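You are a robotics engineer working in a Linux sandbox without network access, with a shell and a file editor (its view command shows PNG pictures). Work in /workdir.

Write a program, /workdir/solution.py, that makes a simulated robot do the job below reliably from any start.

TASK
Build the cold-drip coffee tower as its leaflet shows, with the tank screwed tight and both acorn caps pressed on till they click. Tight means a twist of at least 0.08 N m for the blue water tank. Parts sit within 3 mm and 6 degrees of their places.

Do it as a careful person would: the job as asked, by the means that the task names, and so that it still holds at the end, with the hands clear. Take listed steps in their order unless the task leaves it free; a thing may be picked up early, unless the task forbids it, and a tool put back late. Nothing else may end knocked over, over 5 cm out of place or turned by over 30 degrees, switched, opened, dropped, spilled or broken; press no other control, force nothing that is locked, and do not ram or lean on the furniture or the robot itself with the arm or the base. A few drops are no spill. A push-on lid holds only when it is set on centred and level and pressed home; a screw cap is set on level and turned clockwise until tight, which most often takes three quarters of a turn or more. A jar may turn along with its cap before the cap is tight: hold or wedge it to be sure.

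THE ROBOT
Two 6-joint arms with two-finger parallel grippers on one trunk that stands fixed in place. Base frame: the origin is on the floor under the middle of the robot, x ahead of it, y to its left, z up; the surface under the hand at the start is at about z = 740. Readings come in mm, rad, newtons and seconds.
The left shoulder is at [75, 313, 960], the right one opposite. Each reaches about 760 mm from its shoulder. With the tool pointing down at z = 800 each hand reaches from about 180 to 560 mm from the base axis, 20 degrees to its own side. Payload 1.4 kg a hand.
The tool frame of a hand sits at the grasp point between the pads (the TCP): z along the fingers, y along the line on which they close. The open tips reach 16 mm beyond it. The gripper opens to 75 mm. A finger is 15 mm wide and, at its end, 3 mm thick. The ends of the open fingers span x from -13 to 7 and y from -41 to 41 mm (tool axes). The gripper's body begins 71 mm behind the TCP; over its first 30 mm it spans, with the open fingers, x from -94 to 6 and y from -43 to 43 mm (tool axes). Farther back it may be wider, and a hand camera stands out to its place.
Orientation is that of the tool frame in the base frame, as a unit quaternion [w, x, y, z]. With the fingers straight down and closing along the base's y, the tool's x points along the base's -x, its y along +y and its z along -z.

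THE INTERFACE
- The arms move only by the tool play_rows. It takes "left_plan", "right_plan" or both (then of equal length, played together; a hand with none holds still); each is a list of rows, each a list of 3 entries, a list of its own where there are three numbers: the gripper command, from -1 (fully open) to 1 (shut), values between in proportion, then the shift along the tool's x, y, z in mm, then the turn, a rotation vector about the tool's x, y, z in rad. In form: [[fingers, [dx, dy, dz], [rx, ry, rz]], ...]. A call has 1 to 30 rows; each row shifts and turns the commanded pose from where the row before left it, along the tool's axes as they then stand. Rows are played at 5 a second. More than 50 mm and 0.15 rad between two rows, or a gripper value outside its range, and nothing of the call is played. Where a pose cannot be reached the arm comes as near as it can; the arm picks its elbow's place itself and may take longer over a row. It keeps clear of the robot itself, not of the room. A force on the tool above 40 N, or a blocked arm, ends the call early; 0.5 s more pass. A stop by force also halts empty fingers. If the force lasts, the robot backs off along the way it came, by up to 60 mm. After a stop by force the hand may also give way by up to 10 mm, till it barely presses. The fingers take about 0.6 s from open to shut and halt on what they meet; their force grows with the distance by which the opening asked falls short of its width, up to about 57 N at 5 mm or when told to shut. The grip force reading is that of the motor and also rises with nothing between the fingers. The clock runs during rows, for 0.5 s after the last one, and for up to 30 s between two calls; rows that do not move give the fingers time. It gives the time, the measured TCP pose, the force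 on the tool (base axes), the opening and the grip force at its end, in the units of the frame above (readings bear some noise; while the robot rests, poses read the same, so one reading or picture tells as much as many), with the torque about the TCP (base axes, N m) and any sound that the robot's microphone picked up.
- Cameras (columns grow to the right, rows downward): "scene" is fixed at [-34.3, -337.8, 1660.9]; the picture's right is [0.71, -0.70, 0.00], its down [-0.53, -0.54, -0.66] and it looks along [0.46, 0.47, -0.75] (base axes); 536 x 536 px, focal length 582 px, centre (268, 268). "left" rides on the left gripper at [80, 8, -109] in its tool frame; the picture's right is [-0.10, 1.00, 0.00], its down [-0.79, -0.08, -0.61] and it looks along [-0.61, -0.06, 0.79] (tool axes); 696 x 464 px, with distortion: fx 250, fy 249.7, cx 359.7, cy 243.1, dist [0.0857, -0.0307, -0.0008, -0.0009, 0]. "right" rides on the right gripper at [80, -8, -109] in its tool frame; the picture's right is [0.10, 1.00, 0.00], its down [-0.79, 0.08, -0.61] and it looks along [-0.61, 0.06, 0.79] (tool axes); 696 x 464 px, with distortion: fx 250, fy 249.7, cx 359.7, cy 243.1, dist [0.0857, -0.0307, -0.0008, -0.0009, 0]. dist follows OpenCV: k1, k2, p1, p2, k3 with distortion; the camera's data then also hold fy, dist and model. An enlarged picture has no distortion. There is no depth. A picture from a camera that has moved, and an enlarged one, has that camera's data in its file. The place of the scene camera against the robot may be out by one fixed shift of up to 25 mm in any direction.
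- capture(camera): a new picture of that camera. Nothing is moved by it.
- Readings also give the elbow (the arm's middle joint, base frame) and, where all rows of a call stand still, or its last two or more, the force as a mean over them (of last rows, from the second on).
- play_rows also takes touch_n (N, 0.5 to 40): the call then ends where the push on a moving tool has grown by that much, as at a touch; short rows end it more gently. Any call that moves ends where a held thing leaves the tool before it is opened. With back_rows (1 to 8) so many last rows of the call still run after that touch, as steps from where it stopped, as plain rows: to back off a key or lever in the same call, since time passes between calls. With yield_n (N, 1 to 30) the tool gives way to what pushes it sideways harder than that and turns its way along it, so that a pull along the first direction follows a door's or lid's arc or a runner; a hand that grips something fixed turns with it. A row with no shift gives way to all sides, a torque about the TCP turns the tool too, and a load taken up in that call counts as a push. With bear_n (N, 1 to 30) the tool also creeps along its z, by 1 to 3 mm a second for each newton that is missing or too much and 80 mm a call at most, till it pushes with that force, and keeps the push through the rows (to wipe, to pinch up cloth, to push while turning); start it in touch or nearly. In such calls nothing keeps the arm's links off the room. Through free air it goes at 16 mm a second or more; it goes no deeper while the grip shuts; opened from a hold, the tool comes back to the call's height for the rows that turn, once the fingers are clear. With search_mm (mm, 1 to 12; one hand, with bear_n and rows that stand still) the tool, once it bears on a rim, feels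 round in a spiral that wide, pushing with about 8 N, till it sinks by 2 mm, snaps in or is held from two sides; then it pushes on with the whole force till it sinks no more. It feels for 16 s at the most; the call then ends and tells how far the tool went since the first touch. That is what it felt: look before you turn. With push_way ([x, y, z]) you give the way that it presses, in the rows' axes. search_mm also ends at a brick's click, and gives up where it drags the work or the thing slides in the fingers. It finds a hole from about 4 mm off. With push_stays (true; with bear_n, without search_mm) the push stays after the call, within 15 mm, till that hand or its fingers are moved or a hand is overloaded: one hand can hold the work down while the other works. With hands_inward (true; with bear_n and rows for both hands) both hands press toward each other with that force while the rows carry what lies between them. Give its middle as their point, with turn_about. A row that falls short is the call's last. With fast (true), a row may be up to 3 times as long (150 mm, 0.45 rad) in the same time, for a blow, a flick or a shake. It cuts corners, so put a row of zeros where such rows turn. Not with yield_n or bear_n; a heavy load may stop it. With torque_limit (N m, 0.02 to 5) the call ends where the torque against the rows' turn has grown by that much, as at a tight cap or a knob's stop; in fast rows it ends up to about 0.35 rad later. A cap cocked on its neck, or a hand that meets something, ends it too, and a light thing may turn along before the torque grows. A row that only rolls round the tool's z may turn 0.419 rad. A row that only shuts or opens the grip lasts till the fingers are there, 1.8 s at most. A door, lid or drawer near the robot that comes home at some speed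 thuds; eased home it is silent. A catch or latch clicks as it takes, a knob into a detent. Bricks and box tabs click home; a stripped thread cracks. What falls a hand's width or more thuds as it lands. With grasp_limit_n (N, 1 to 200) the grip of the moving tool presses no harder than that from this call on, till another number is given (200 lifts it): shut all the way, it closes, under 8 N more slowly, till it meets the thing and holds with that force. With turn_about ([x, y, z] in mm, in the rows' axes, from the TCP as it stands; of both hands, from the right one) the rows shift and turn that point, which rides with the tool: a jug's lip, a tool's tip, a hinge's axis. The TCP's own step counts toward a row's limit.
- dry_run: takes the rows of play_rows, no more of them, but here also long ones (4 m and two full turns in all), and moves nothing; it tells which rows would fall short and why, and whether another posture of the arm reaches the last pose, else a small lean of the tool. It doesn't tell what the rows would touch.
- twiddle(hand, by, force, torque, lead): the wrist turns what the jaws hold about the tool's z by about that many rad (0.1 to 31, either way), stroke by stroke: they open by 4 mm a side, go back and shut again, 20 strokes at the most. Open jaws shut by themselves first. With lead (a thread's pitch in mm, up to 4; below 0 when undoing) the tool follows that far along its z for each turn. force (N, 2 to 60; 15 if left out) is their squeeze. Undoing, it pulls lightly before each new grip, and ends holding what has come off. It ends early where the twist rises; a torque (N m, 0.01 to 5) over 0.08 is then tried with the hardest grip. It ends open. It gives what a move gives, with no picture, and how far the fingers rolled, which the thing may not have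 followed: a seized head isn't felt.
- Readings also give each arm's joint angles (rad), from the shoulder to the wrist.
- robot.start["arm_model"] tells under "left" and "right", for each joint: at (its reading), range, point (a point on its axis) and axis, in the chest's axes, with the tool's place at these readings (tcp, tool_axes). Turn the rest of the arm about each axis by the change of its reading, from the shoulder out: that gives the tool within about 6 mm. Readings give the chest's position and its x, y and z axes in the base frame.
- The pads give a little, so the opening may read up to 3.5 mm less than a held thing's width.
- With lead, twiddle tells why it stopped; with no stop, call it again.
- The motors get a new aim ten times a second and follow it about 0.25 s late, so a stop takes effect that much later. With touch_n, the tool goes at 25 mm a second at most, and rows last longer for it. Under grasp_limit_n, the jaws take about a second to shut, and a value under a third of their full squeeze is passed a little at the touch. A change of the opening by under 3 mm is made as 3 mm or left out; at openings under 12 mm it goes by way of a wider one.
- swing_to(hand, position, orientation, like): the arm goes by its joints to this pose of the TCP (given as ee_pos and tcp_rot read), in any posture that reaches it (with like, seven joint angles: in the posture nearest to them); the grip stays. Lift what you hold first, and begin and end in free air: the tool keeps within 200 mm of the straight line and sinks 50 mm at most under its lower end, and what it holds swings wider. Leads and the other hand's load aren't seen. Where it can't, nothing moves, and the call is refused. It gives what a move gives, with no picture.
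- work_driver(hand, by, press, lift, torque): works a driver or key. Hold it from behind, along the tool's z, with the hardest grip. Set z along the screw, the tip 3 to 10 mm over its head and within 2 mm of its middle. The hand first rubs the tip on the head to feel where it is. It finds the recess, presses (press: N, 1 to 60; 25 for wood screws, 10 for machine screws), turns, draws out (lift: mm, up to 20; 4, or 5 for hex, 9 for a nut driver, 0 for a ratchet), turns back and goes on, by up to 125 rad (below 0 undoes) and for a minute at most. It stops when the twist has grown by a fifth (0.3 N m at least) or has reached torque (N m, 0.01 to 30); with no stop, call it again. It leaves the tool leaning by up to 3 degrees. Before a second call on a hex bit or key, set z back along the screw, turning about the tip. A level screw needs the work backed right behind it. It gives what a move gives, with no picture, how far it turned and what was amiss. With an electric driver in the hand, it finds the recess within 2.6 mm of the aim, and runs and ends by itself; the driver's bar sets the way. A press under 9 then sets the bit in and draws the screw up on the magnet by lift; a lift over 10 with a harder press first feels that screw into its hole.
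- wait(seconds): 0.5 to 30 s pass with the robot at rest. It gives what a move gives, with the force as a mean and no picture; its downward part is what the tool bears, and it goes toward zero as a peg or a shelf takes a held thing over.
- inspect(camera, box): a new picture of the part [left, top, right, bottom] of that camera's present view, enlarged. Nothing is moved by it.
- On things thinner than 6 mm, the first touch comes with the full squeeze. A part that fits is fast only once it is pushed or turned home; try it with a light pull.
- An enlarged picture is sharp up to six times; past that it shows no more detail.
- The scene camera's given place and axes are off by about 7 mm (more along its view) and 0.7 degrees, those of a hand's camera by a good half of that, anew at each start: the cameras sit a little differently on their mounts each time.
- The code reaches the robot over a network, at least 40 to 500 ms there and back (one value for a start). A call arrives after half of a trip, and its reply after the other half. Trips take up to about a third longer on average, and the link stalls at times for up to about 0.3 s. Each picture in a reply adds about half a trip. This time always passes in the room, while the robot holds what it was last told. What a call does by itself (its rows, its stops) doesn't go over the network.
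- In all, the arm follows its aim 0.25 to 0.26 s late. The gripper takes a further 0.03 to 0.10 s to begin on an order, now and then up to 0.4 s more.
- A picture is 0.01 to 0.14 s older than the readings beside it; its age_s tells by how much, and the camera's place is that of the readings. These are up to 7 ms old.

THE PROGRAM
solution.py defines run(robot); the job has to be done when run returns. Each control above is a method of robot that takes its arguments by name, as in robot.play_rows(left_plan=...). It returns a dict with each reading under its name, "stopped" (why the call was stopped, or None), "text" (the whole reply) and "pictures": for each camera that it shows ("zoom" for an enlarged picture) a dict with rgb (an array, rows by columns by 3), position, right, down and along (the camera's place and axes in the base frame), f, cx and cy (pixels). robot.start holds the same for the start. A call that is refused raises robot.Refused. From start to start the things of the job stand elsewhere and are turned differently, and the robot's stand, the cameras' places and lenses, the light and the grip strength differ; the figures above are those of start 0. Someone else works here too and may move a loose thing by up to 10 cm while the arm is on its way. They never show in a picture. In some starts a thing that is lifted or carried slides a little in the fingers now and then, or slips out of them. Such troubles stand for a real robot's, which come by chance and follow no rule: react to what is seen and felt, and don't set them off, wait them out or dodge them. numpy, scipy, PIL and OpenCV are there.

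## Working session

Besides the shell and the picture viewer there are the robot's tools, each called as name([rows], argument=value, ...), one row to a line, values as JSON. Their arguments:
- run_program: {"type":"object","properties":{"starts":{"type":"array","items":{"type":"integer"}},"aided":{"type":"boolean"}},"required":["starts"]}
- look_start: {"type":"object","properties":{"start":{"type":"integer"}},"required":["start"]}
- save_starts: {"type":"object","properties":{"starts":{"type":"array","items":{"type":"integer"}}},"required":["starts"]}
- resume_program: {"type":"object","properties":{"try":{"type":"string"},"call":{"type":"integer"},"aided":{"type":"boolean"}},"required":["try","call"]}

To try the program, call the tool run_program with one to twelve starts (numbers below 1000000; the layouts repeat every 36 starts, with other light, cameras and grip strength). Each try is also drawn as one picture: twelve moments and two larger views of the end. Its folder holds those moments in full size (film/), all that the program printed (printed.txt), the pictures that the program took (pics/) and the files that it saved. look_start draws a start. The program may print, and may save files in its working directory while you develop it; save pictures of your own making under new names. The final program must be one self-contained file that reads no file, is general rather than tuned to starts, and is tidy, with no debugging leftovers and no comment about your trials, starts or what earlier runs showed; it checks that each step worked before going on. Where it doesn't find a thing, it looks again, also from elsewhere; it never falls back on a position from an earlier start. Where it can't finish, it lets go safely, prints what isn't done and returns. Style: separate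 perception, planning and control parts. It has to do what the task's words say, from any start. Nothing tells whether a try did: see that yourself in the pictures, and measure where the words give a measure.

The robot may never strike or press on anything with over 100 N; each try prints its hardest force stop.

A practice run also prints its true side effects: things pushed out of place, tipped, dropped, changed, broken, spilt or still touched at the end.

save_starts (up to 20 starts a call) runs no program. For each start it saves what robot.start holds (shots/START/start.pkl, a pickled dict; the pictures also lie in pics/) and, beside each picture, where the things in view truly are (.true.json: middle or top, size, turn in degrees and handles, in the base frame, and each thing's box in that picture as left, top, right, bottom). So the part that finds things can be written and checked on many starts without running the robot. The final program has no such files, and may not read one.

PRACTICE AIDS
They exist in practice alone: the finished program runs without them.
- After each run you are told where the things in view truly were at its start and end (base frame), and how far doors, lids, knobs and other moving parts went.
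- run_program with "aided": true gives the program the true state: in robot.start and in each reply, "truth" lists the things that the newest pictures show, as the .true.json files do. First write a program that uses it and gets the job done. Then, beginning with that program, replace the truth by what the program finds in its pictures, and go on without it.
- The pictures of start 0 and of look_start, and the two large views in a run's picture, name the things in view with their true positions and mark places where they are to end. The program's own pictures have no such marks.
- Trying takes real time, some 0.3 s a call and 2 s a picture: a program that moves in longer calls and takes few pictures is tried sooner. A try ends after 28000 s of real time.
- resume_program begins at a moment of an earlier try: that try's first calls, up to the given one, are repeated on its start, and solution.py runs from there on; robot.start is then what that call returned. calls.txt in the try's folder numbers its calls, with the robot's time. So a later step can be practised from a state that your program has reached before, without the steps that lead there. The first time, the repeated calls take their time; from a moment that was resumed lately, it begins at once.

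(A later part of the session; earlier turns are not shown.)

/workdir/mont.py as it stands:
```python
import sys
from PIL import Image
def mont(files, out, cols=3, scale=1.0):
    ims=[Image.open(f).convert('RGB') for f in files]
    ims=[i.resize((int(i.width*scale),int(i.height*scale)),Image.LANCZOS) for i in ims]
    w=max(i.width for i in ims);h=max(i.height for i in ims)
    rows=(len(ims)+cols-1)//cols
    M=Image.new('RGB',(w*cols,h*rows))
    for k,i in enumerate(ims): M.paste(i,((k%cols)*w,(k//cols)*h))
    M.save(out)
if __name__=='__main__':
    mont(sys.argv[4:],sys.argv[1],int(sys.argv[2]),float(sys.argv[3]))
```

View /workdir/tmp/leaf.png

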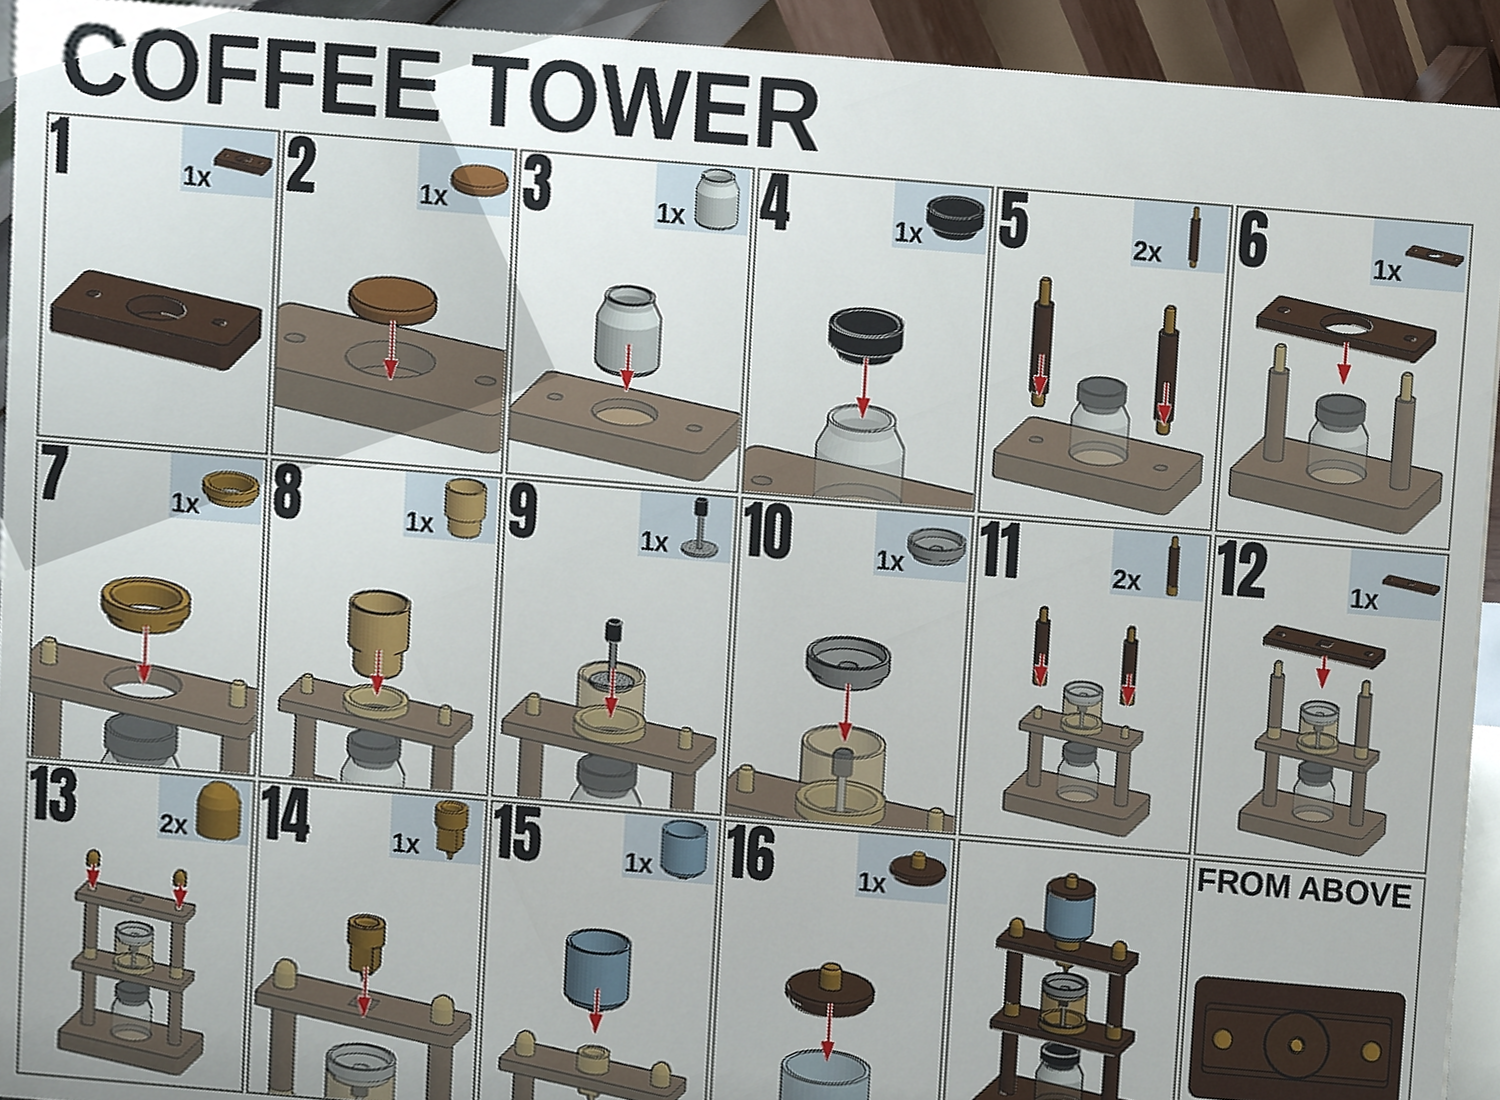

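View /workdir/tmp/m.png

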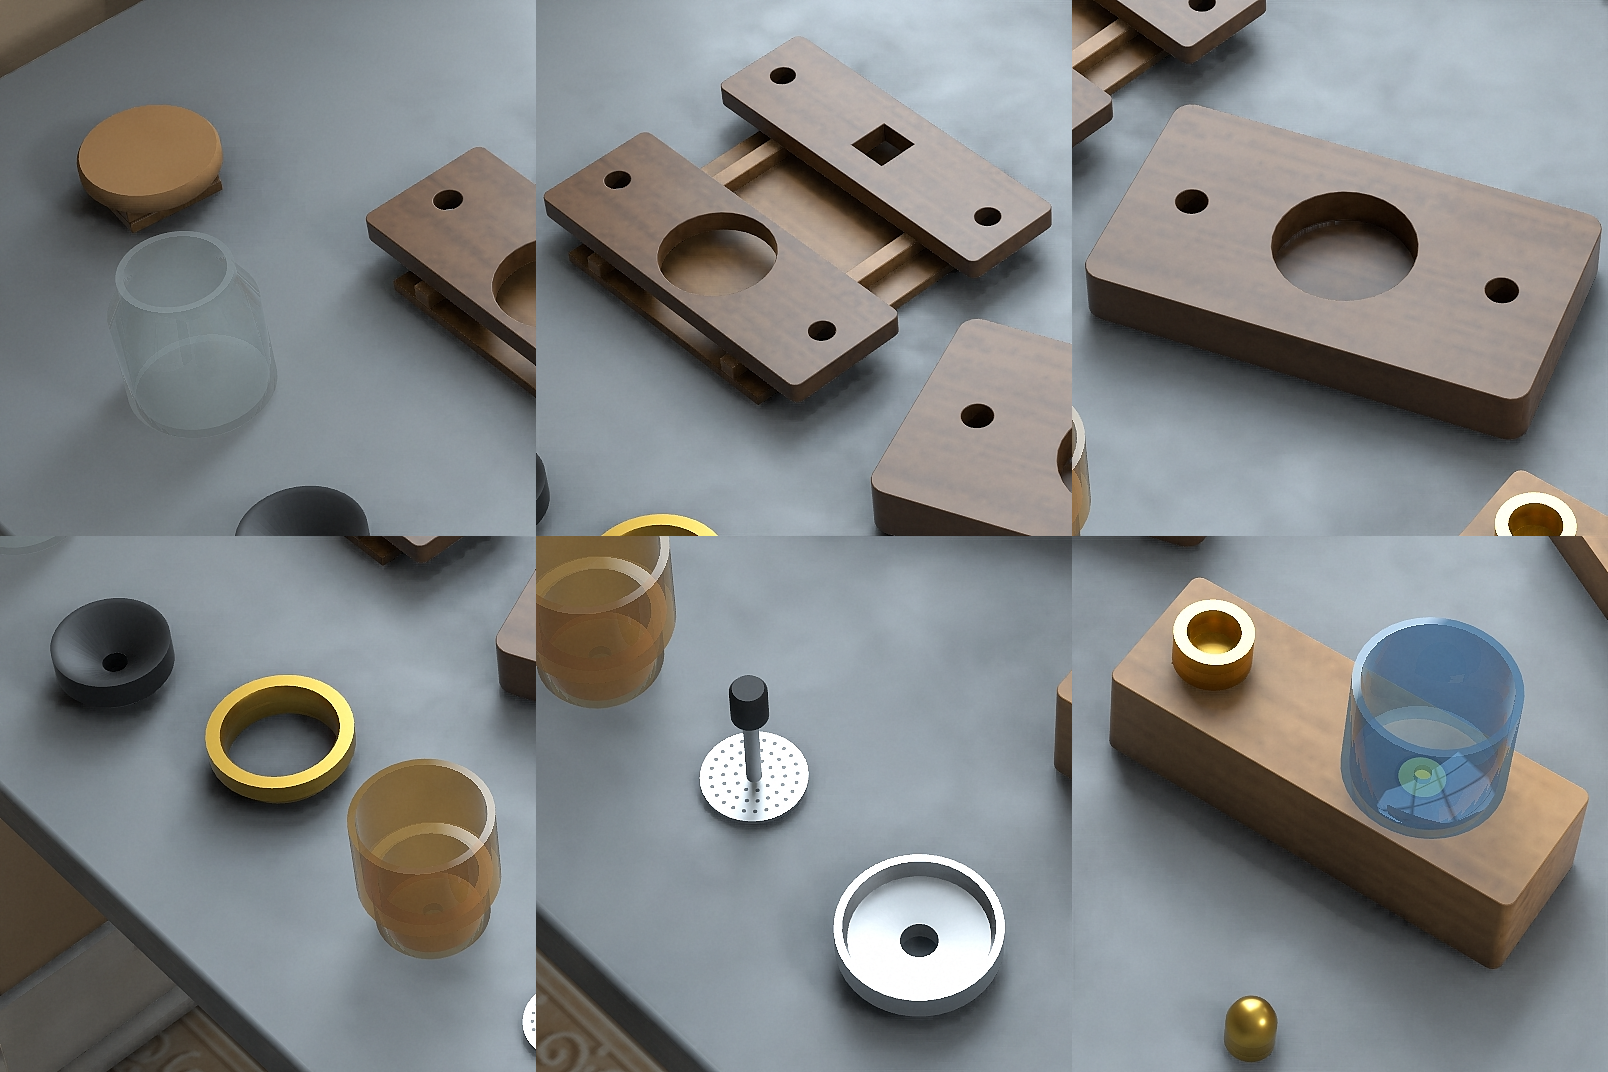

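View /workdir/tmp/m2.png

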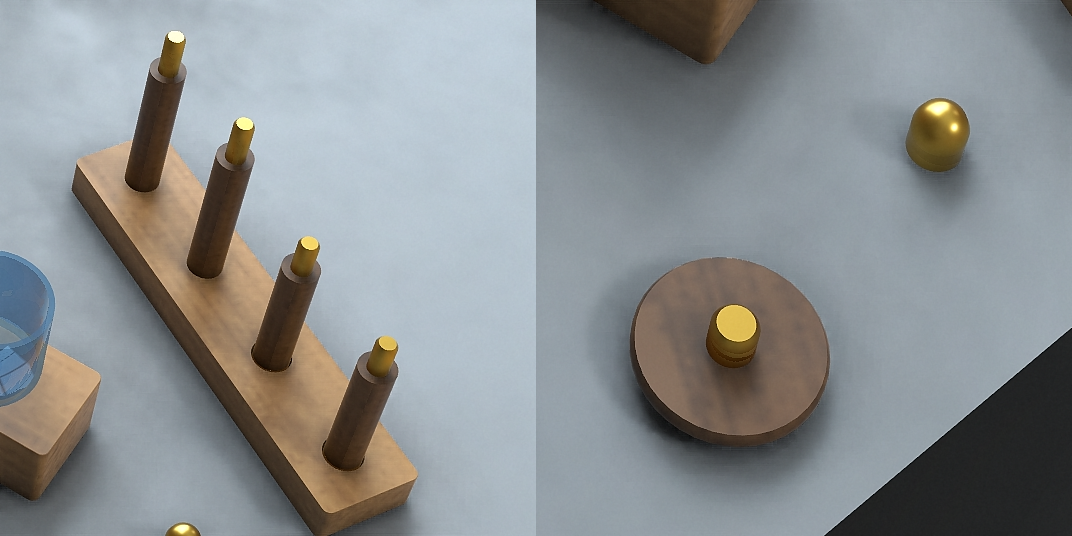

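```bash
cd /workdir && python3 mont.py tmp/m.png 4 0.9 shots/{1,2,3,4,5,6,7,8,9,10,11,12}/pics/000_scene.png; cat > tmp/t.py <<'EOF'
import pickle, json, numpy as np
from collections import defaultdict
sz=defaultdict(list)
for s in range(20):
    d=pickle.load(open(f'shots/{s}/start.pkl','rb'))
    th={}
    for c in ['scene','left','right']:
        for t in json.load(open(f'shots/{s}/pics/000_{c}.true.json'))['things']:
            th[(t['name'],tuple(t['centre']))]=t
    p=d['pictures']['scene']
    print(s,'cam',p['position'],p['along'],p['f'],'L',d['left_ee_pos'],'R',d['right_ee_pos'],'chest',d['chest position'], d['arm_model']['left']['point'][0], d['pictures']['left']['f'])
    print('    ',' '.join(f"{t['name'].split()[-1]}({t['centre'][0]:.0f},{t['centre'][1]:.0f}"+(f",y{t['yaw']:.0f}" if t['name'].split()[-1] in('base','shelf','valve') else '')+")" for t in th.values()))
    for t in th.values(): sz[t['name']].append((tuple(t['size']),tuple(t['foot_top_z'])))
for k,v in sz.items(): print(k,set(v))
EOF
python3 tmp/t.py
```

```text
0 cam [ -34.3 -337.8 1660.9] [ 0.461   0.4706 -0.7524] 581.8 L [232.7, 490.9, 1023.2] R [283.6, -428.7, 1004.1] chest [0.1, -0.1, 960.0] [60.0, 300.0, -40.9] 250.0
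     base(523,222,y-66) pad(420,593) carafe(368,492) funnel(342,392) post(631,4) post(609,-52) shelf(485,425,y-89) collar(362,315) cup(352,217) filter(356,146) dish(349,64) post(587,-108) post(565,-164) shelf(578,427,y-89) valve(459,64,y-81) lid(383,-138)
1 cam [  85.3 -617.5 1059.1] [ 0.4789  0.8352 -0.2703] 649.2 L [313.7, 240.7, 994.7] R [318.8, -96.2, 964.0] chest [0.0, 0.1, 960.1] [60.0, 300.0, -40.9] 250.0
     base(503,230,y-105) pad(362,632) carafe(327,485) funnel(343,410) post(606,33) post(608,-27) shelf(478,450,y-89) collar(342,318) cup(362,221) filter(321,148) dish(364,64) post(609,-87) post(611,-147) shelf(571,452,y-89) valve(498,5,y-106) lid(350,-197)
2 cam [ 306.1  336.1 1785.1] [ 0.1893 -0.1983 -0.9617] 505.6 L [283.8, 174.8, 1000.8] R [258.2, -83.9, 986.6] chest [-0.1, 0.0, 960.0] [60.0, 300.0, -40.9] 250.0
     base(538,176,y-119) pad(409,579) carafe(396,490) funnel(356,390) post(646,20) post(642,-40) shelf(500,432,y-84) collar(365,308) cup(378,223) filter(381,151) dish(391,43) post(639,-100) post(636,-160) shelf(593,442,y-84) valve(494,2,y-85) lid(335,-105)
3 cam [ -34.9 -380.8 1903.6] [ 0.4302  0.4395 -0.7885] 698.0 L [316.9, 235.6, 987.1] R [261.0, -82.3, 999.5] chest [0.1, 0.1, 960.2] [60.0, 300.0, -40.9] 250.0
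     base(563,222,y-119) pad(386,603) carafe(374,494) funnel(383,406) post(586,18) post(614,-35) shelf(508,527,y-114) collar(421,326) cup(362,208) filter(439,139) dish(376,35) post(642,-88) post(670,-141) shelf(593,489,y-114) valve(461,42,y-76) lid(367,-136)
4 cam [  45.   506.4 2076.2] [ 0.3578 -0.2394 -0.9026] 736.3 L [320.3, 232.1, 963.7] R [268.0, -55.9, 963.5] chest [-0.2, 0.1, 959.9] [60.0, 300.0, -40.9] 250.0
     base(548,220,y-74) pad(417,631) carafe(385,510) funnel(459,420) post(751,21) post(732,-36) shelf(547,471,y-85) collar(406,336) cup(422,246) filter(388,176) dish(438,42) post(713,-93) post(693,-150) shelf(639,479,y-85) valve(515,30,y-88) lid(408,-87)
5 cam [ -62.8 -291.5 1928.5] [ 0.4731  0.3333 -0.8155] 736.3 L [322.2, 229.0, 963.8] R [319.1, -94.1, 963.9] chest [0.1, -0.0, 960.0] [60.0, 300.0, -40.9] 250.0
     base(552,235,y-78) pad(356,594) carafe(394,483) funnel(449,393) post(682,43) post(687,-17) shelf(525,450,y-86) collar(379,313) cup(411,201) filter(328,148) dish(377,66) post(692,-77) post(697,-136) shelf(618,456,y-86) valve(471,19,y-78) lid(498,-181)
6 cam [ 291.7 -440.8 1725.3] [ 0.1412  0.5244 -0.8397] 599.3 L [314.3, 240.2, 963.6] R [285.1, -430.7, 990.8] chest [0.1, 0.1, 959.9] [60.0, 300.0, -40.9] 250.0
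     base(548,207,y-61) pad(420,632) carafe(408,483) funnel(413,402) post(661,-11) post(638,-66) shelf(508,450,y-94) collar(366,307) cup(416,208) filter(409,145) dish(330,41) post(614,-121) post(591,-177) shelf(601,444,y-94) valve(494,-19,y-94) lid(403,-206)
7 cam [  25.1   26.4 1454.9] [ 0.4061  0.1511 -0.9013] 249.7 L [321.2, 230.3, 963.6] R [288.6, -422.8, 996.3] chest [-0.1, 0.0, 959.9] [60.0, 300.0, -40.9] 250.0
     base(497,172,y-111) pad(337,599) carafe(374,479) funnel(451,457) post(569,23) post(572,-36) shelf(543,473,y-104) collar(373,334) cup(363,198) filter(375,135) dish(340,54) post(575,-96) post(578,-156) shelf(633,451,y-104) valve(481,22,y-87) lid(382,-101)
8 cam [ 443.8 -604.7 1600.9] [-0.0049  0.6541 -0.7564] 652.0 L [283.2, 176.5, 1020.3] R [283.7, -430.6, 961.6] chest [0.1, -0.1, 959.9] [60.0, 300.0, -40.9] 250.0
     base(494,203,y-108) pad(337,610) carafe(329,480) funnel(446,365) post(601,19) post(599,-41) shelf(489,508,y-100) collar(365,328) cup(355,217) filter(358,129) dish(356,57) post(597,-101) post(594,-161) shelf(580,492,y-100) valve(505,52,y-111) lid(425,-206)
9 cam [ 132.1  523.3 2093.1] [ 0.2775 -0.2292 -0.933 ] 736.3 L [346.3, 194.9, 965.5] R [319.6, -98.7, 963.7] chest [0.2, 0.1, 960.0] [60.0, 300.0, -40.9] 250.0
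     base(489,217,y-82) pad(384,612) carafe(400,477) funnel(483,356) post(642,77) post(639,17) shelf(508,489,y-102) collar(358,303) cup(362,217) filter(351,151) dish(413,49) post(636,-43) post(633,-103) shelf(599,470,y-102) lid(512,-198) cap(506,-101)
10 cam [  44.2 -390.1 1686.6] [ 0.36    0.3982 -0.8437] 547.8 L [353.1, 260.2, 962.8] R [279.8, -436.0, 991.4] chest [-0.2, 0.0, 959.9] [60.0, 300.0, -40.9] 250.0
     base(532,225,y-88) pad(411,633) carafe(422,485) funnel(490,388) post(607,-15) post(616,-74) shelf(529,519,y-88) collar(398,329) cup(411,244) filter(342,163) dish(340,70) post(625,-134) post(634,-193) shelf(622,523,y-88) valve(498,76,y-97) lid(402,-140)
11 cam [ 223.5 -574.7 1557.6] [ 0.1607  0.6249 -0.764 ] 546.6 L [300.1, 256.0, 963.4] R [295.7, -403.7, 959.1] chest [0.0, -0.0, 959.8] [60.0, 300.0, -40.9] 250.0
     base(489,236,y-80) pad(335,590) carafe(411,484) funnel(447,376) post(639,146) post(636,86) shelf(532,468,y-100) collar(330,331) cup(363,213) filter(375,134) dish(395,37) post(633,27) post(629,-33) shelf(624,451,y-100) valve(487,66,y-98) lid(421,-220)
12 cam [ 261.7  156.8 1821.4] [ 0.1709 -0.0137 -0.9852] 459.6 L [321.5, 226.5, 993.4] R [312.3, -116.8, 964.2] chest [0.0, 0.2, 960.1] [60.0, 300.0, -40.9] 250.0
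     base(554,170,y-77) pad(507,628) carafe(387,476) funnel(385,405) post(671,31) post(689,-27) shelf(500,428,y-78) collar(382,327) cup(343,197) filter(408,162) dish(382,50) post(706,-84) post(723,-141) shelf(591,447,y-78) valve(498,0,y-97) lid(505,-196)
13 cam [ 131.2 -530.6 1362.1] [ 0.4483  0.657  -0.6061] 610.5 L [344.6, 187.1, 962.4] R [263.3, -61.8, 963.9] chest [0.1, 0.0, 960.3] [60.0, 300.0, -40.9] 250.0
     base(515,208,y-127) pad(444,622) carafe(383,512) funnel(331,383) post(690,45) post(696,-15) shelf(500,482,y-93) collar(354,297) cup(336,195) filter(375,135) dish(356,65) post(701,-74) post(707,-134) shelf(593,476,y-93) valve(488,2,y-89) lid(402,-197)
14 cam [ 192.9 -472.9 1681.3] [ 0.2368  0.5802 -0.7793] 584.5 L [330.9, 213.4, 963.8] R [287.6, -426.9, 997.5] chest [0.0, -0.1, 960.0] [60.0, 300.0, -40.9] 250.0
     base(546,242,y-119) pad(389,606) carafe(378,509) funnel(364,405) post(729,15) post(701,-38) shelf(543,511,y-112) collar(388,302) cup(346,208) filter(393,138) dish(333,50) post(673,-92) post(645,-145) shelf(629,476,y-112) valve(494,58,y-81) lid(528,-168)
15 cam [ 265.8 -650.4 1066.7] [ 0.2224  0.9369 -0.2698] 484.5 L [317.4, 232.0, 962.6] R [323.7, -84.5, 963.7] chest [0.0, 0.1, 959.9] [60.0, 300.0, -40.9] 250.0
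     base(518,222,y-86) pad(412,625) carafe(345,494) funnel(357,407) post(674,37) post(668,-22) shelf(503,417,y-58) collar(381,324) cup(348,221) filter(407,145) dish(374,61) post(662,-82) post(656,-142) shelf(581,467,y-58) valve(502,63,y-100) lid(456,-189)
16 cam [ 239.7 -838.3 1548.3] [ 0.2081  0.7748 -0.597 ] 736.3 L [321.1, 229.3, 1023.8] R [313.5, -105.9, 963.6] chest [-0.1, -0.0, 959.8] [60.0, 300.0, -40.9] 250.0
     base(550,194,y-92) pad(488,622) carafe(360,509) funnel(369,425) post(647,9) post(655,-51) shelf(480,490,y-97) collar(396,311) cup(443,169) filter(317,205) dish(355,64) post(663,-110) post(670,-170) shelf(573,478,y-97) valve(493,-9,y-83) lid(340,-165)
17 cam [ -32.9 -372.3 1600.6] [ 0.4972  0.5131 -0.6997] 724.6 L [292.8, 266.1, 1000.8] R [294.3, -408.3, 960.6] chest [-0.1, -0.1, 960.2] [60.0, 300.0, -40.9] 250.0
     base(552,209,y-73) pad(428,612) carafe(421,496) funnel(453,409) post(671,154) post(677,94) shelf(602,418,y-73) collar(428,320) cup(428,209) filter(412,119) dish(427,38) post(683,34) post(690,-26) shelf(691,445,y-73) valve(546,40,y-109) lid(506,-183)
18 cam [ 230.8 -546.8 1378.4] [ 0.3319  0.6995 -0.6329] 590.3 L [340.6, 203.2, 963.5] R [320.6, -97.3, 964.1] chest [0.2, -0.1, 959.9] [60.0, 300.0, -40.9] 250.0
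     base(563,202,y-118) pad(372,606) carafe(345,517) funnel(365,393) post(621,12) post(625,-48) shelf(493,477,y-77) collar(412,312) cup(370,220) filter(414,136) dish(383,56) post(629,-108) post(633,-168) shelf(584,498,y-77) valve(507,-16,y-106) lid(460,-222)
19 cam [ -18.7 -333.2 1695.8] [ 0.4682  0.3978 -0.7891] 600.8 L [316.4, 236.8, 963.8] R [285.8, -433.0, 961.7] chest [-0.1, -0.1, 960.1] [60.0, 300.0, -40.9] 250.0
     base(558,238,y-72) pad(479,596) carafe(325,511) funnel(399,458) post(651,7) post(657,-53) shelf(517,471,y-90) collar(360,288) cup(391,198) filter(411,129) dish(379,63) post(664,-113) post(670,-172) shelf(610,471,y-90) valve(479,10,y-80) lid(353,-166)
tower base {((180.0, 100.0, 26.0), (740.0, 766.0))}
cork pad {((55.0, 55.0, 9.0), (752.0, 761.0))}
small carafe {((55.0, 55.0, 60.0), (740.0, 800.0))}
carafe funnel {((46.0, 46.0, 20.0), (740.0, 760.0))}
two-pin post {((18.0, 18.0, 122.0), (748.0, 870.0))}
round-hole shelf {((160.0, 58.0, 10.0), (752.0, 762.0))}
brass collar {((56.0, 56.0, 15.0), (740.0, 755.0))}
amber brew cup {((52.0, 52.0, 60.0), (740.0, 800.0))}
stemmed filter {((35.0, 35.0, 50.0), (740.0, 790.0))}
drip dish {((52.0, 52.0, 15.0), (740.0, 755.0))}
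socket post {((18.0, 18.0, 105.0), (746.0, 851.0))}
square-hole shelf {((160.0, 48.0, 10.0), (752.0, 762.0))}
drip valve {((28.0, 28.0, 46.0), (749.0, 795.0))}
tank lid {((56.0, 56.0, 24.0), (740.0, 764.0))}
acorn cap {((17.0, 17.0, 20.0), (740.0, 759.0))}
```

View /workdir/tmp/m.png

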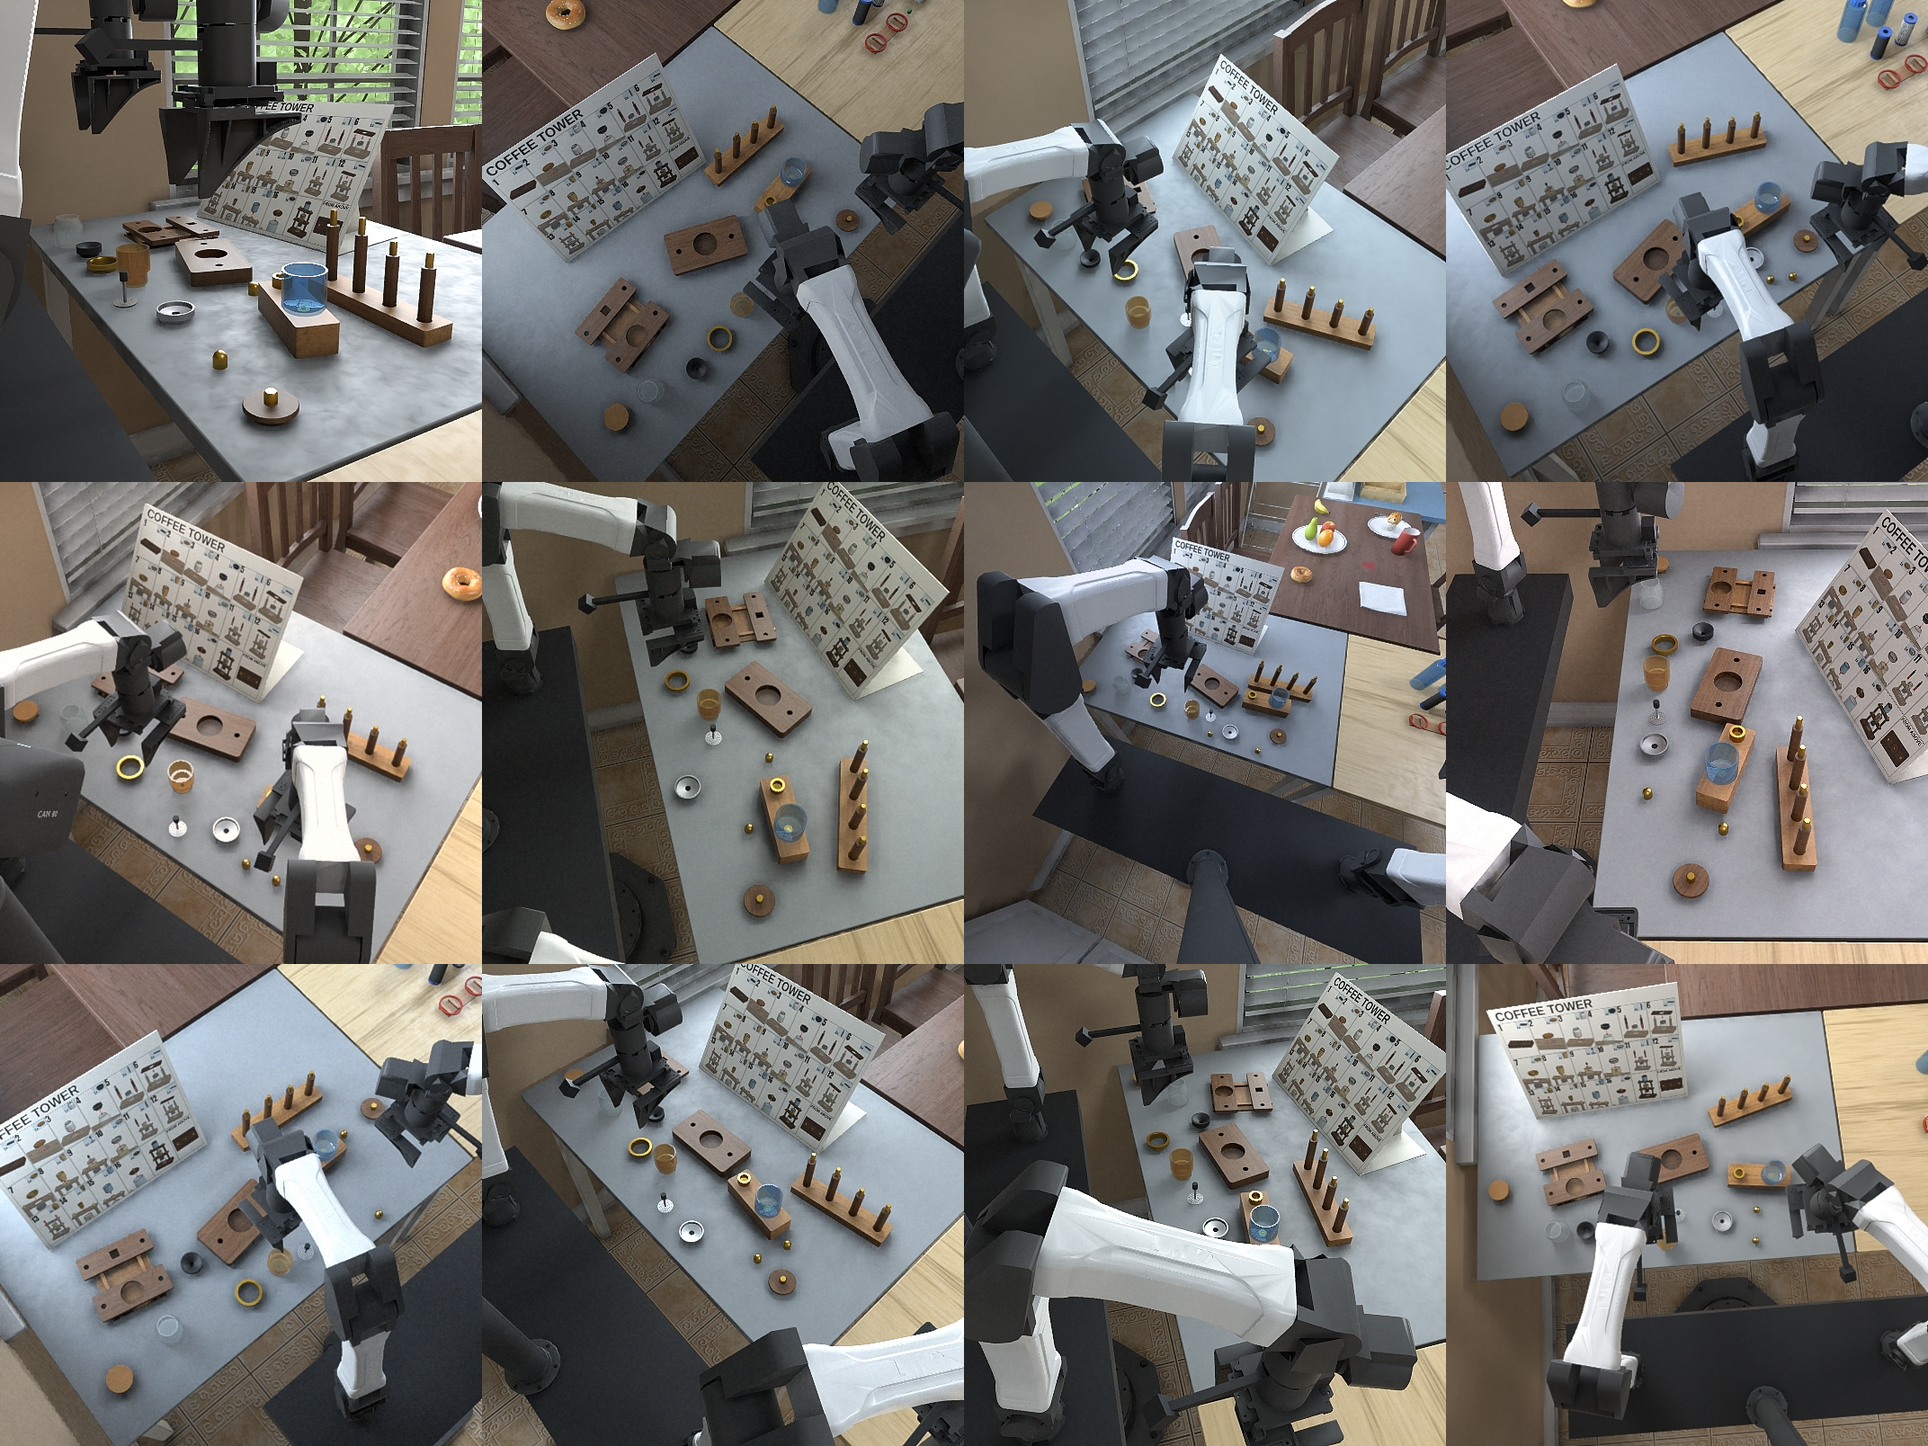

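```bash
cd /workdir && cat > solution.py <<'EOF'
import numpy as np, time, pickle, os
def run(robot):
    log=[]
    def call(name, **kw):
        t=time.time()
        try:
            r=getattr(robot,name)(**kw)
        except robot.Refused as e:
            print('REFUSED',name,e); return None
        print('>>>',name,str(kw)[:150],'real %.2f'%(time.time()-t), list(r.get('pictures',{}).keys()))
        print(r['text'])
        log.append((name,kw,{k:v for k,v in r.items() if k!='pictures'}))
        return r
    print(os.getcwd(), os.cpu_count())
    Z=[0,0,0]
    r=call('play_rows',left_plan=[[-1,Z,Z]]*2)
    print(r.keys())
    call('play_rows',left_plan=[[-1,[-20,0,0],Z]]*3)
    call('play_rows',left_plan=[[-1,Z,Z]]*2)
    call('play_rows',left_plan=[[-1,Z,Z]]*2)
    call('wait',seconds=2)
    for i in range(4):
        call('play_rows',left_plan=[[-1,[2,0,0],Z]])
    r=call('capture',camera='left')
    print(r.keys(), {k:v for k,v in r['pictures']['left'].items() if k!='rgb'})
    r=call('inspect',camera='left',box=[260,140,460,340])
    print(r.keys(), {k:v for k,v in r['pictures']['zoom'].items() if k!='rgb'}, r['pictures']['zoom']['rgb'].shape)
    r=call('inspect',camera='left',box=[0,0,696,464])
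    if r: print(r.keys(), {k:v for k,v in r['pictures']['zoom'].items() if k!='rgb'}, r['pictures']['zoom']['rgb'].shape)
    r=call('inspect',camera='left',box=[0,100,300,200])
    if r: print(r.keys(), {k:v for k,v in r['pictures']['zoom'].items() if k!='rgb'}, r['pictures']['zoom']['rgb'].shape)
    call('dry_run',left_plan=[[-1,[-400,0,0],Z]])
    call('swing_to',hand='left',position=[400,300,950],orientation=[0,0,1,0])
    call('play_rows',left_plan=[[1,Z,Z]])
    call('capture',camera='left')
    call('inspect',camera='left',box=[260,140,460,340])
    call('play_rows',left_plan=[[1,Z,Z]]*30)
    pickle.dump(log,open('log.pkl','wb'))
EOF
```

```text
(no output)
```

run_program(starts=[0])

```text
start 0: the program ran to its end; ended at 23 s after 19 calls; force stops 0; side effects: none; picture: runs/003_start0/film.png
truly, at the start (base frame, mm): tower base middle [523.0, 222.0, 753.0], turned -66.0 degrees; cork pad middle [420.0, 593.0, 756.0], turned -96.0 degrees; small carafe middle [368.0, 492.0, 770.0], turned -67.0 degrees; carafe funnel middle [342.0, 392.0, 750.0], turned -96.0 degrees; two-pin post middle [631.0, 4.0, 809.0], turned -111.0 degrees; two-pin post middle [609.0, -52.0, 809.0], turned -111.0 degrees; round-hole shelf middle [485.0, 425.0, 757.0], turned -89.0 degrees; brass collar middle [362.0, 315.0, 747.0], turned -90.0 degrees; amber brew cup middle [352.0, 217.0, 770.0], turned -115.0 degrees; stemmed filter middle [356.0, 146.0, 765.0], turned -86.0 degrees; drip dish middle [349.0, 64.0, 747.0], turned -58.0 degrees; socket post middle [587.0, -108.0, 798.0], turned -111.0 degrees; socket post middle [565.0, -164.0, 798.0], turned -111.0 degrees; square-hole shelf middle [578.0, 427.0, 757.0], turned -89.0 degrees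; drip valve middle [459.0, 64.0, 772.0], turned -81.0 degrees; tank lid middle [383.0, -138.0, 752.0], turned -125.0 degrees
truly, at the end (base frame, mm): tower base middle [523.0, 222.0, 753.0], turned -66.0 degrees; cork pad middle [420.0, 593.0, 756.0], turned -96.0 degrees; small carafe middle [368.0, 492.0, 770.0], turned -67.0 degrees; carafe funnel middle [342.0, 392.0, 750.0], turned -96.0 degrees; two-pin post middle [631.0, 4.0, 809.0], turned -111.0 degrees; two-pin post middle [609.0, -52.0, 809.0], turned -111.0 degrees; round-hole shelf middle [485.0, 425.0, 757.0], turned -89.0 degrees; brass collar middle [362.0, 315.0, 747.0], turned -90.0 degrees; amber brew cup middle [352.0, 217.0, 770.0], turned -115.0 degrees; stemmed filter middle [356.0, 146.0, 765.0], turned -86.0 degrees; drip dish middle [349.0, 64.0, 747.0], turned -58.0 degrees; socket post middle [587.0, -108.0, 798.0], turned -111.0 degrees; socket post middle [565.0, -164.0, 798.0], turned -111.0 degrees; square-hole shelf middle [578.0, 427.0, 757.0], turned -89.0 degrees; drip valve middle [459.0, 64.0, 772.0], turned -81.0 degrees; tank lid middle [383.0, -138.0, 752.0], turned -125.0 degrees
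ght_ee_pos: [283.6, -428.9, 1004.1]
right_tcp_rot: [-0.004, 0.0, 1.0, -0.005]
right_wrist_force: [-1.1, 0.0, -0.8]
right_moment: [0.0, 0.01, 0.01]
right_width: 75.0
right_grip_force: 0.0
right_joint angles: [-0.442, 0.099, 0.0, 1.627, 1.417, 1.583, -0.442]
right_elbow: [102.0, -319.9, 1222.8]
chest position: [0.1, -0.2, 960.0]
chest axes: [[1.0, -0.0001, 0.0], [0.0001, 1.0, 0.0], [0.0, 0.0, 1.0]]
>>> play_rows {'left_plan': [[1, [0, 0, 0], [0, 0, 0]]]} real 1.00 []
time_s: 15.1
left_ee_pos: [398.9, 299.1, 951.2]
left_tcp_rot: [0.001, 0.003, 1.0, 0.0]
left_wrist_force: [-2.5, 0.3, -1.5]
left_mean force: [-2.74, -0.02, -0.82]
left_moment: [-0.05, 0.0, 0.03]
left_width: 0.0
left_grip_force: 44.3
left_joint angles: [0.003, 0.431, 0.0, 1.412, 1.297, 1.571, -0.002]
left_elbow: [190.0, 300.1, 1199.9]
right_ee_pos: [283.8, -428.6, 1004.1]
right_tcp_rot: [-0.004, 0.0, 1.0, -0.005]
right_wrist_force: [0.5, -1.7, -0.2]
right_mean force: [0.0, -0.11, 0.2]
right_moment: [-0.01, 0.04, 0.01]
right_width: 75.0
right_grip_force: 0.0
right_joint angles: [-0.442, 0.099, 0.0, 1.627, 1.417, 1.583, -0.442]
right_elbow: [102.0, -319.9, 1222.8]
left joints allow a turn about the tool's z of: [2.094, -2.094]
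chest position: [0.1, -0.1, 960.0]
chest axes: [[1.0, 0.0, 0.0], [0.0, 1.0, 0.0], [0.0, 0.0, 1.0]]
>>> capture {'camera': 'left'} real 0.89 ['left']
taken
>>> inspect {'camera': 'left', 'box': [260, 140, 460, 340]} real 0.74 ['zoom']
2.32 times; it has an f, cx and cy of its own
>>> play_rows {'left_plan': [[1, [0, 0, 0], [0, 0, 0]], [1, [0, 0, 0], [0, 0, 0]], [1, [0, 0, 0], [0, 0, 0]], [1, [0, 0, 0], [0, 0, 0]], [1, [0, 0, 0], [0, 0, 0]],  real 4.46 []
time_s: 22.6
left_ee_pos: [398.9, 299.1, 951.2]
left_tcp_rot: [0.001, 0.003, 1.0, 0.0]
left_wrist_force: [-3.2, -0.6, -1.3]
left_mean force: [-3.28, -0.04, -1.23]
left_moment: [-0.02, -0.03, -0.02]
left_width: 0.0
left_grip_force: 43.9
left_joint angles: [0.003, 0.431, 0.0, 1.412, 1.297, 1.571, -0.002]
left_elbow: [190.0, 300.1, 1199.9]
right_ee_pos: [283.8, -428.6, 1004.1]
right_tcp_rot: [-0.004, 0.0, 1.0, -0.005]
right_wrist_force: [-0.4, -0.6, 0.1]
right_mean force: [0.18, -0.02, -0.02]
right_moment: [0.01, -0.01, 0.01]
right_width: 75.0
right_grip_force: 0.2
right_joint angles: [-0.442, 0.099, 0.0, 1.627, 1.417, 1.583, -0.442]
right_elbow: [102.0, -319.9, 1222.8]
left joints allow a turn about the tool's z of: [2.094, -2.094]
chest position: [0.1, -0.1, 960.0]
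chest axes: [[1.0, 0.0, 0.0], [0.0, 1.0, 0.0], [0.0, 0.0, 1.0]]
```

```bash
cd /workdir && grep -v -e '^right_' -e '^chest' -e elbow -e 'joints allow' -e grip_force -e moment runs/003_start0/printed.txt | cut -c1-900 | head -130
```

```text
/workdir/runs/003_start0 2
>>> play_rows {'left_plan': [[-1, [0, 0, 0], [0, 0, 0]], [-1, [0, 0, 0], [0, 0, 0]]]} real 0.85 []
time_s: 1.0
left_ee_pos: [232.6, 491.0, 1023.2]
left_tcp_rot: [0.0, 0.001, 1.0, 0.007]
left_wrist_force: [0.7, -0.1, 0.7]
left_mean force: [0.09, -0.18, -0.03]
left_width: 75.0
left_joint angles: [-0.716, 0.066, 0.0, 1.585, 1.482, 1.581, -0.717]
>>> play_rows {'left_plan': [[-1, [-20, 0, 0], [0, 0, 0]], [-1, [-20, 0, 0], [0, 0, 0]], [-1, [-20, 0, 0], [0, 0, 0]]]} real 1.01 []
time_s: 2.4
left_ee_pos: [294.0, 492.4, 1023.7]
left_tcp_rot: [0.008, 0.001, 1.0, 0.01]
left_wrist_force: [-5.0, -3.0, -3.2]
left_width: 75.0
left_joint angles: [-0.6, 0.248, 0.0, 1.368, 1.501, 1.58, -0.604]
>>> play_rows {'left_plan': [[-1, [0, 0, 0], [0, 0, 0]], [-1, [0, 0, 0], [0, 0, 0]]]} real 0.81 []
time_s: 3.5
left_ee_pos: [294.1, 492.4, 1023.7]
left_tcp_rot: [0.008, 0.001, 1.0, 0.012]
left_wrist_force: [-2.1, -1.1, -1.9]
left_mean force: [-2.97, -1.37, -2.29]
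left_width: 75.0
left_joint angles: [-0.6, 0.248, 0.0, 1.368, 1.501, 1.58, -0.604]
>>> play_rows {'left_plan': [[-1, [0, 0, 0], [0, 0, 0]], [-1, [0, 0, 0], [0, 0, 0]]]} real 0.86 []
time_s: 4.6
left_ee_pos: [294.1, 492.4, 1023.7]
left_tcp_rot: [0.008, 0.001, 1.0, 0.012]
left_wrist_force: [-3.2, -1.1, -2.3]
left_mean force: [-2.83, -1.55, -2.4]
left_width: 75.0
left_joint angles: [-0.6, 0.248, 0.0, 1.368, 1.501, 1.58, -0.604]
>>> wait {'seconds': 2} real 1.94 []
time_s: 7.3
left_ee_pos: [294.1, 492.4, 1023.7]
left_tcp_rot: [0.008, 0.001, 1.0, 0.012]
left_wrist_force: [-3.5, -1.8, -1.6]
left_mean force: [-2.89, -1.41, -2.14]
left_width: 75.0
left_joint angles: [-0.6, 0.248, 0.0, 1.368, 1.501, 1.58, -0.604]
>>> play_rows {'left_plan': [[-1, [2, 0, 0], [0, 0, 0]]]} real 0.93 []
time_s: 8.2
left_ee_pos: [293.8, 492.8, 1023.9]
left_tcp_rot: [0.008, 0.001, 1.0, 0.012]
left_wrist_force: [-1.2, -2.2, -1.5]
left_width: 75.0
left_joint angles: [-0.602, 0.248, 0.0, 1.368, 1.501, 1.58, -0.604]
>>> play_rows {'left_plan': [[-1, [2, 0, 0], [0, 0, 0]]]} real 0.69 []
time_s: 9.1
left_ee_pos: [293.4, 493.3, 1024.1]
left_tcp_rot: [0.008, 0.0, 1.0, 0.012]
left_wrist_force: [1.3, 1.1, 0.5]
left_width: 75.0
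left_joint angles: [-0.604, 0.248, 0.0, 1.368, 1.501, 1.58, -0.604]
>>> play_rows {'left_plan': [[-1, [2, 0, 0], [0, 0, 0]]]} real 0.71 []
time_s: 10.0
left_ee_pos: [290.7, 492.4, 1021.4]
left_tcp_rot: [0.003, 0.0, 1.0, 0.007]
left_wrist_force: [3.6, 2.2, 1.0]
left_width: 75.0
left_joint angles: [-0.606, 0.246, 0.0, 1.382, 1.501, 1.58, -0.606]
>>> play_rows {'left_plan': [[-1, [2, 0, 0], [0, 0, 0]]]} real 0.73 []
time_s: 11.0
left_ee_pos: [289.2, 491.8, 1020.9]
left_tcp_rot: [0.001, 0.001, 1.0, 0.006]
left_wrist_force: [2.9, 1.6, 1.2]
left_width: 75.0
left_joint angles: [-0.607, 0.243, 0.0, 1.389, 1.501, 1.58, -0.609]
>>> capture {'camera': 'left'} real 0.92 ['left']
taken
dict_keys(['stopped', 'text', 'taken', 'pictures']) {'position': array([ 209.6,  498.9, 1129.5]), 'right': array([0.0987, 0.995 , 0.0121]), 'down': array([ 0.7857, -0.0854,  0.6126]), 'along': array([ 0.6107, -0.051 , -0.7903]), 'f': 250.0, 'cx': 359.7, 'cy': 243.1, 'fy': 249.7, 'dist': array([ 0.0857, -0.0307, -0.0008, -0.0009,  0.    ]), 'model': 'radial', 'age_s': 0.022}
>>> inspect {'camera': 'left', 'box': [260, 140, 460, 340]} real 0.83 ['zoom']
2.32 times; it has an f, cx and cy of its own
dict_keys(['stopped', 'text', '2.32 times; it has an f, cx and cy of its own', 'pictures']) {'position': array([ 209.6,  498.9, 1129.5]), 'right': array([0.0987, 0.995 , 0.0121]), 'down': array([ 0.7857, -0.0854,  0.6126]), 'along': array([ 0.6107, -0.051 , -0.7903]), 'f': 581.2, 'cx': 347.1, 'cy': 236.6, 'age_s': 0.041} (460, 696, 3)
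>>> inspect {'camera': 'left', 'box': [0, 0, 696, 464]} real 0.86 ['zoom']
0.96 times; it has an f, cx and cy of its own
dict_keys(['stopped', 'text', '0.96 times; it has an f, cx and cy of its own', 'pictures']) {'position': array([ 209.6,  498.9, 1129.5]), 'right': array([0.0987, 0.995 , 0.0121]), 'down': array([ 0.7857, -0.0854,  0.6126]), 'along': array([ 0.6107, -0.051 , -0.7903]), 'f': 239.4, 'cx': 368.7, 'cy': 245.5, 'age_s': 0.044} (460, 696, 3)
>>> inspect {'camera': 'left', 'box': [0, 100, 300, 200]} real 0.79 ['zoom']
2.43 times; it has an f, cx and cy of its own
dict_keys(['stopped', 'text', '2.43 times; it has an f, cx and cy of its own', 'pictures']) {'position': array([ 209.6,  498.9, 1129.5]), 'right': array([0.0987, 0.995 , 0.0121]), 'down': array([ 0.7857, -0.0854,  0.6126]), 'along': array([ 0.6107, -0.051 , -0.7903]), 'f': 607.9, 'cx': 837.0, 'cy': 448.2, 'age_s': 0.02} (460, 696, 3)
>>> dry_run {'left_plan': [[-1, [-400, 0, 0], [0, 0, 0]]]} real 0.31 []
left hand would fall short: row 1 (row 1: joint 4 at its end (1 is at the shoulder); short by 369.0 mm and 0.0 rad; no clear posture reaches the last pose from here)
>>> swing_to {'hand': 'left', 'position': [400, 300, 950], 'orientation': [0, 0, 1, 0]} real 1.13 []
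time_s: 13.8
left_ee_pos: [401.4, 299.5, 953.6]
left_tcp_rot: [0.01, 0.001, 1.0, 0.0]
left_wrist_force: [-4.2, 0.0, -0.3]
left_width: 75.0
left_joint angles: [0.002, 0.424, 0.0, 1.412, 1.288, 1.571, 0.0]
>>> play_rows {'left_plan': [[1, [0, 0, 0], [0, 0, 0]]]} real 1.00 []
time_s: 15.1
left_ee_pos: [398.9, 299.1, 951.2]
left_tcp_rot: [0.001, 0.003, 1.0, 0.0]
left_wrist_force: [-2.5, 0.3, -1.5]
left_mean force: [-2.74, -0.02, -0.82]
left_width: 0.0
left_joint angles: [0.003, 0.431, 0.0, 1.412, 1.297, 1.571, -0.002]
>>> capture {'camera': 'left'} real 0.89 ['left']
taken
>>> inspect {'camera': 'left', 'box': [260, 140, 460, 340]} real 0.74 ['zoom']
2.32 times; it has an f, cx and cy of its own
>>> play_rows {'left_plan': [[1, [0, 0, 0], [0, 0, 0]], [1, [0, 0, 0], [0, 0, 0]], [1, [0, 0, 0], [0, 0, 0]], [1, [0, 0, 0], [0, 0, 0]], [1, [0, 0, 0], [0, 0, 0]],  real 4.46 []
time_s: 22.6
left_ee_pos: [398.9, 299.1, 951.2]
left_tcp_rot: [0.001, 0.003, 1.0, 0.0]
left_wrist_force: [-3.2, -0.6, -1.3]
left_mean force: [-3.28, -0.04, -1.23]
left_width: 0.0
left_joint angles: [0.003, 0.431, 0.0, 1.412, 1.297, 1.571, -0.002]
```

```bash
cd /workdir && ls runs/003_start0/pics; cat runs/003_start0/calls.txt | cut -c1-200 | head -8; python3 mont.py tmp/m.png 2 1.2 $(ls runs/003_start0/pics/*.png | tail -6)
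```

```text
000_left.json
000_left.png
000_right.json
000_right.png
000_scene.json
000_scene.png
011_left.json
011_left.png
012_zoom.json
012_zoom.png
013_zoom.json
013_zoom.png
014_zoom.json
014_zoom.png
019_left.json
019_left.png
020_zoom.json
020_zoom.png
1 1.0 s play_rows
2 2.4 s play_rows
3 3.5 s play_rows
4 4.6 s play_rows
5 7.3 s wait
6 8.2 s play_rows
7 9.1 s play_rows
8 10.0 s play_rows
```

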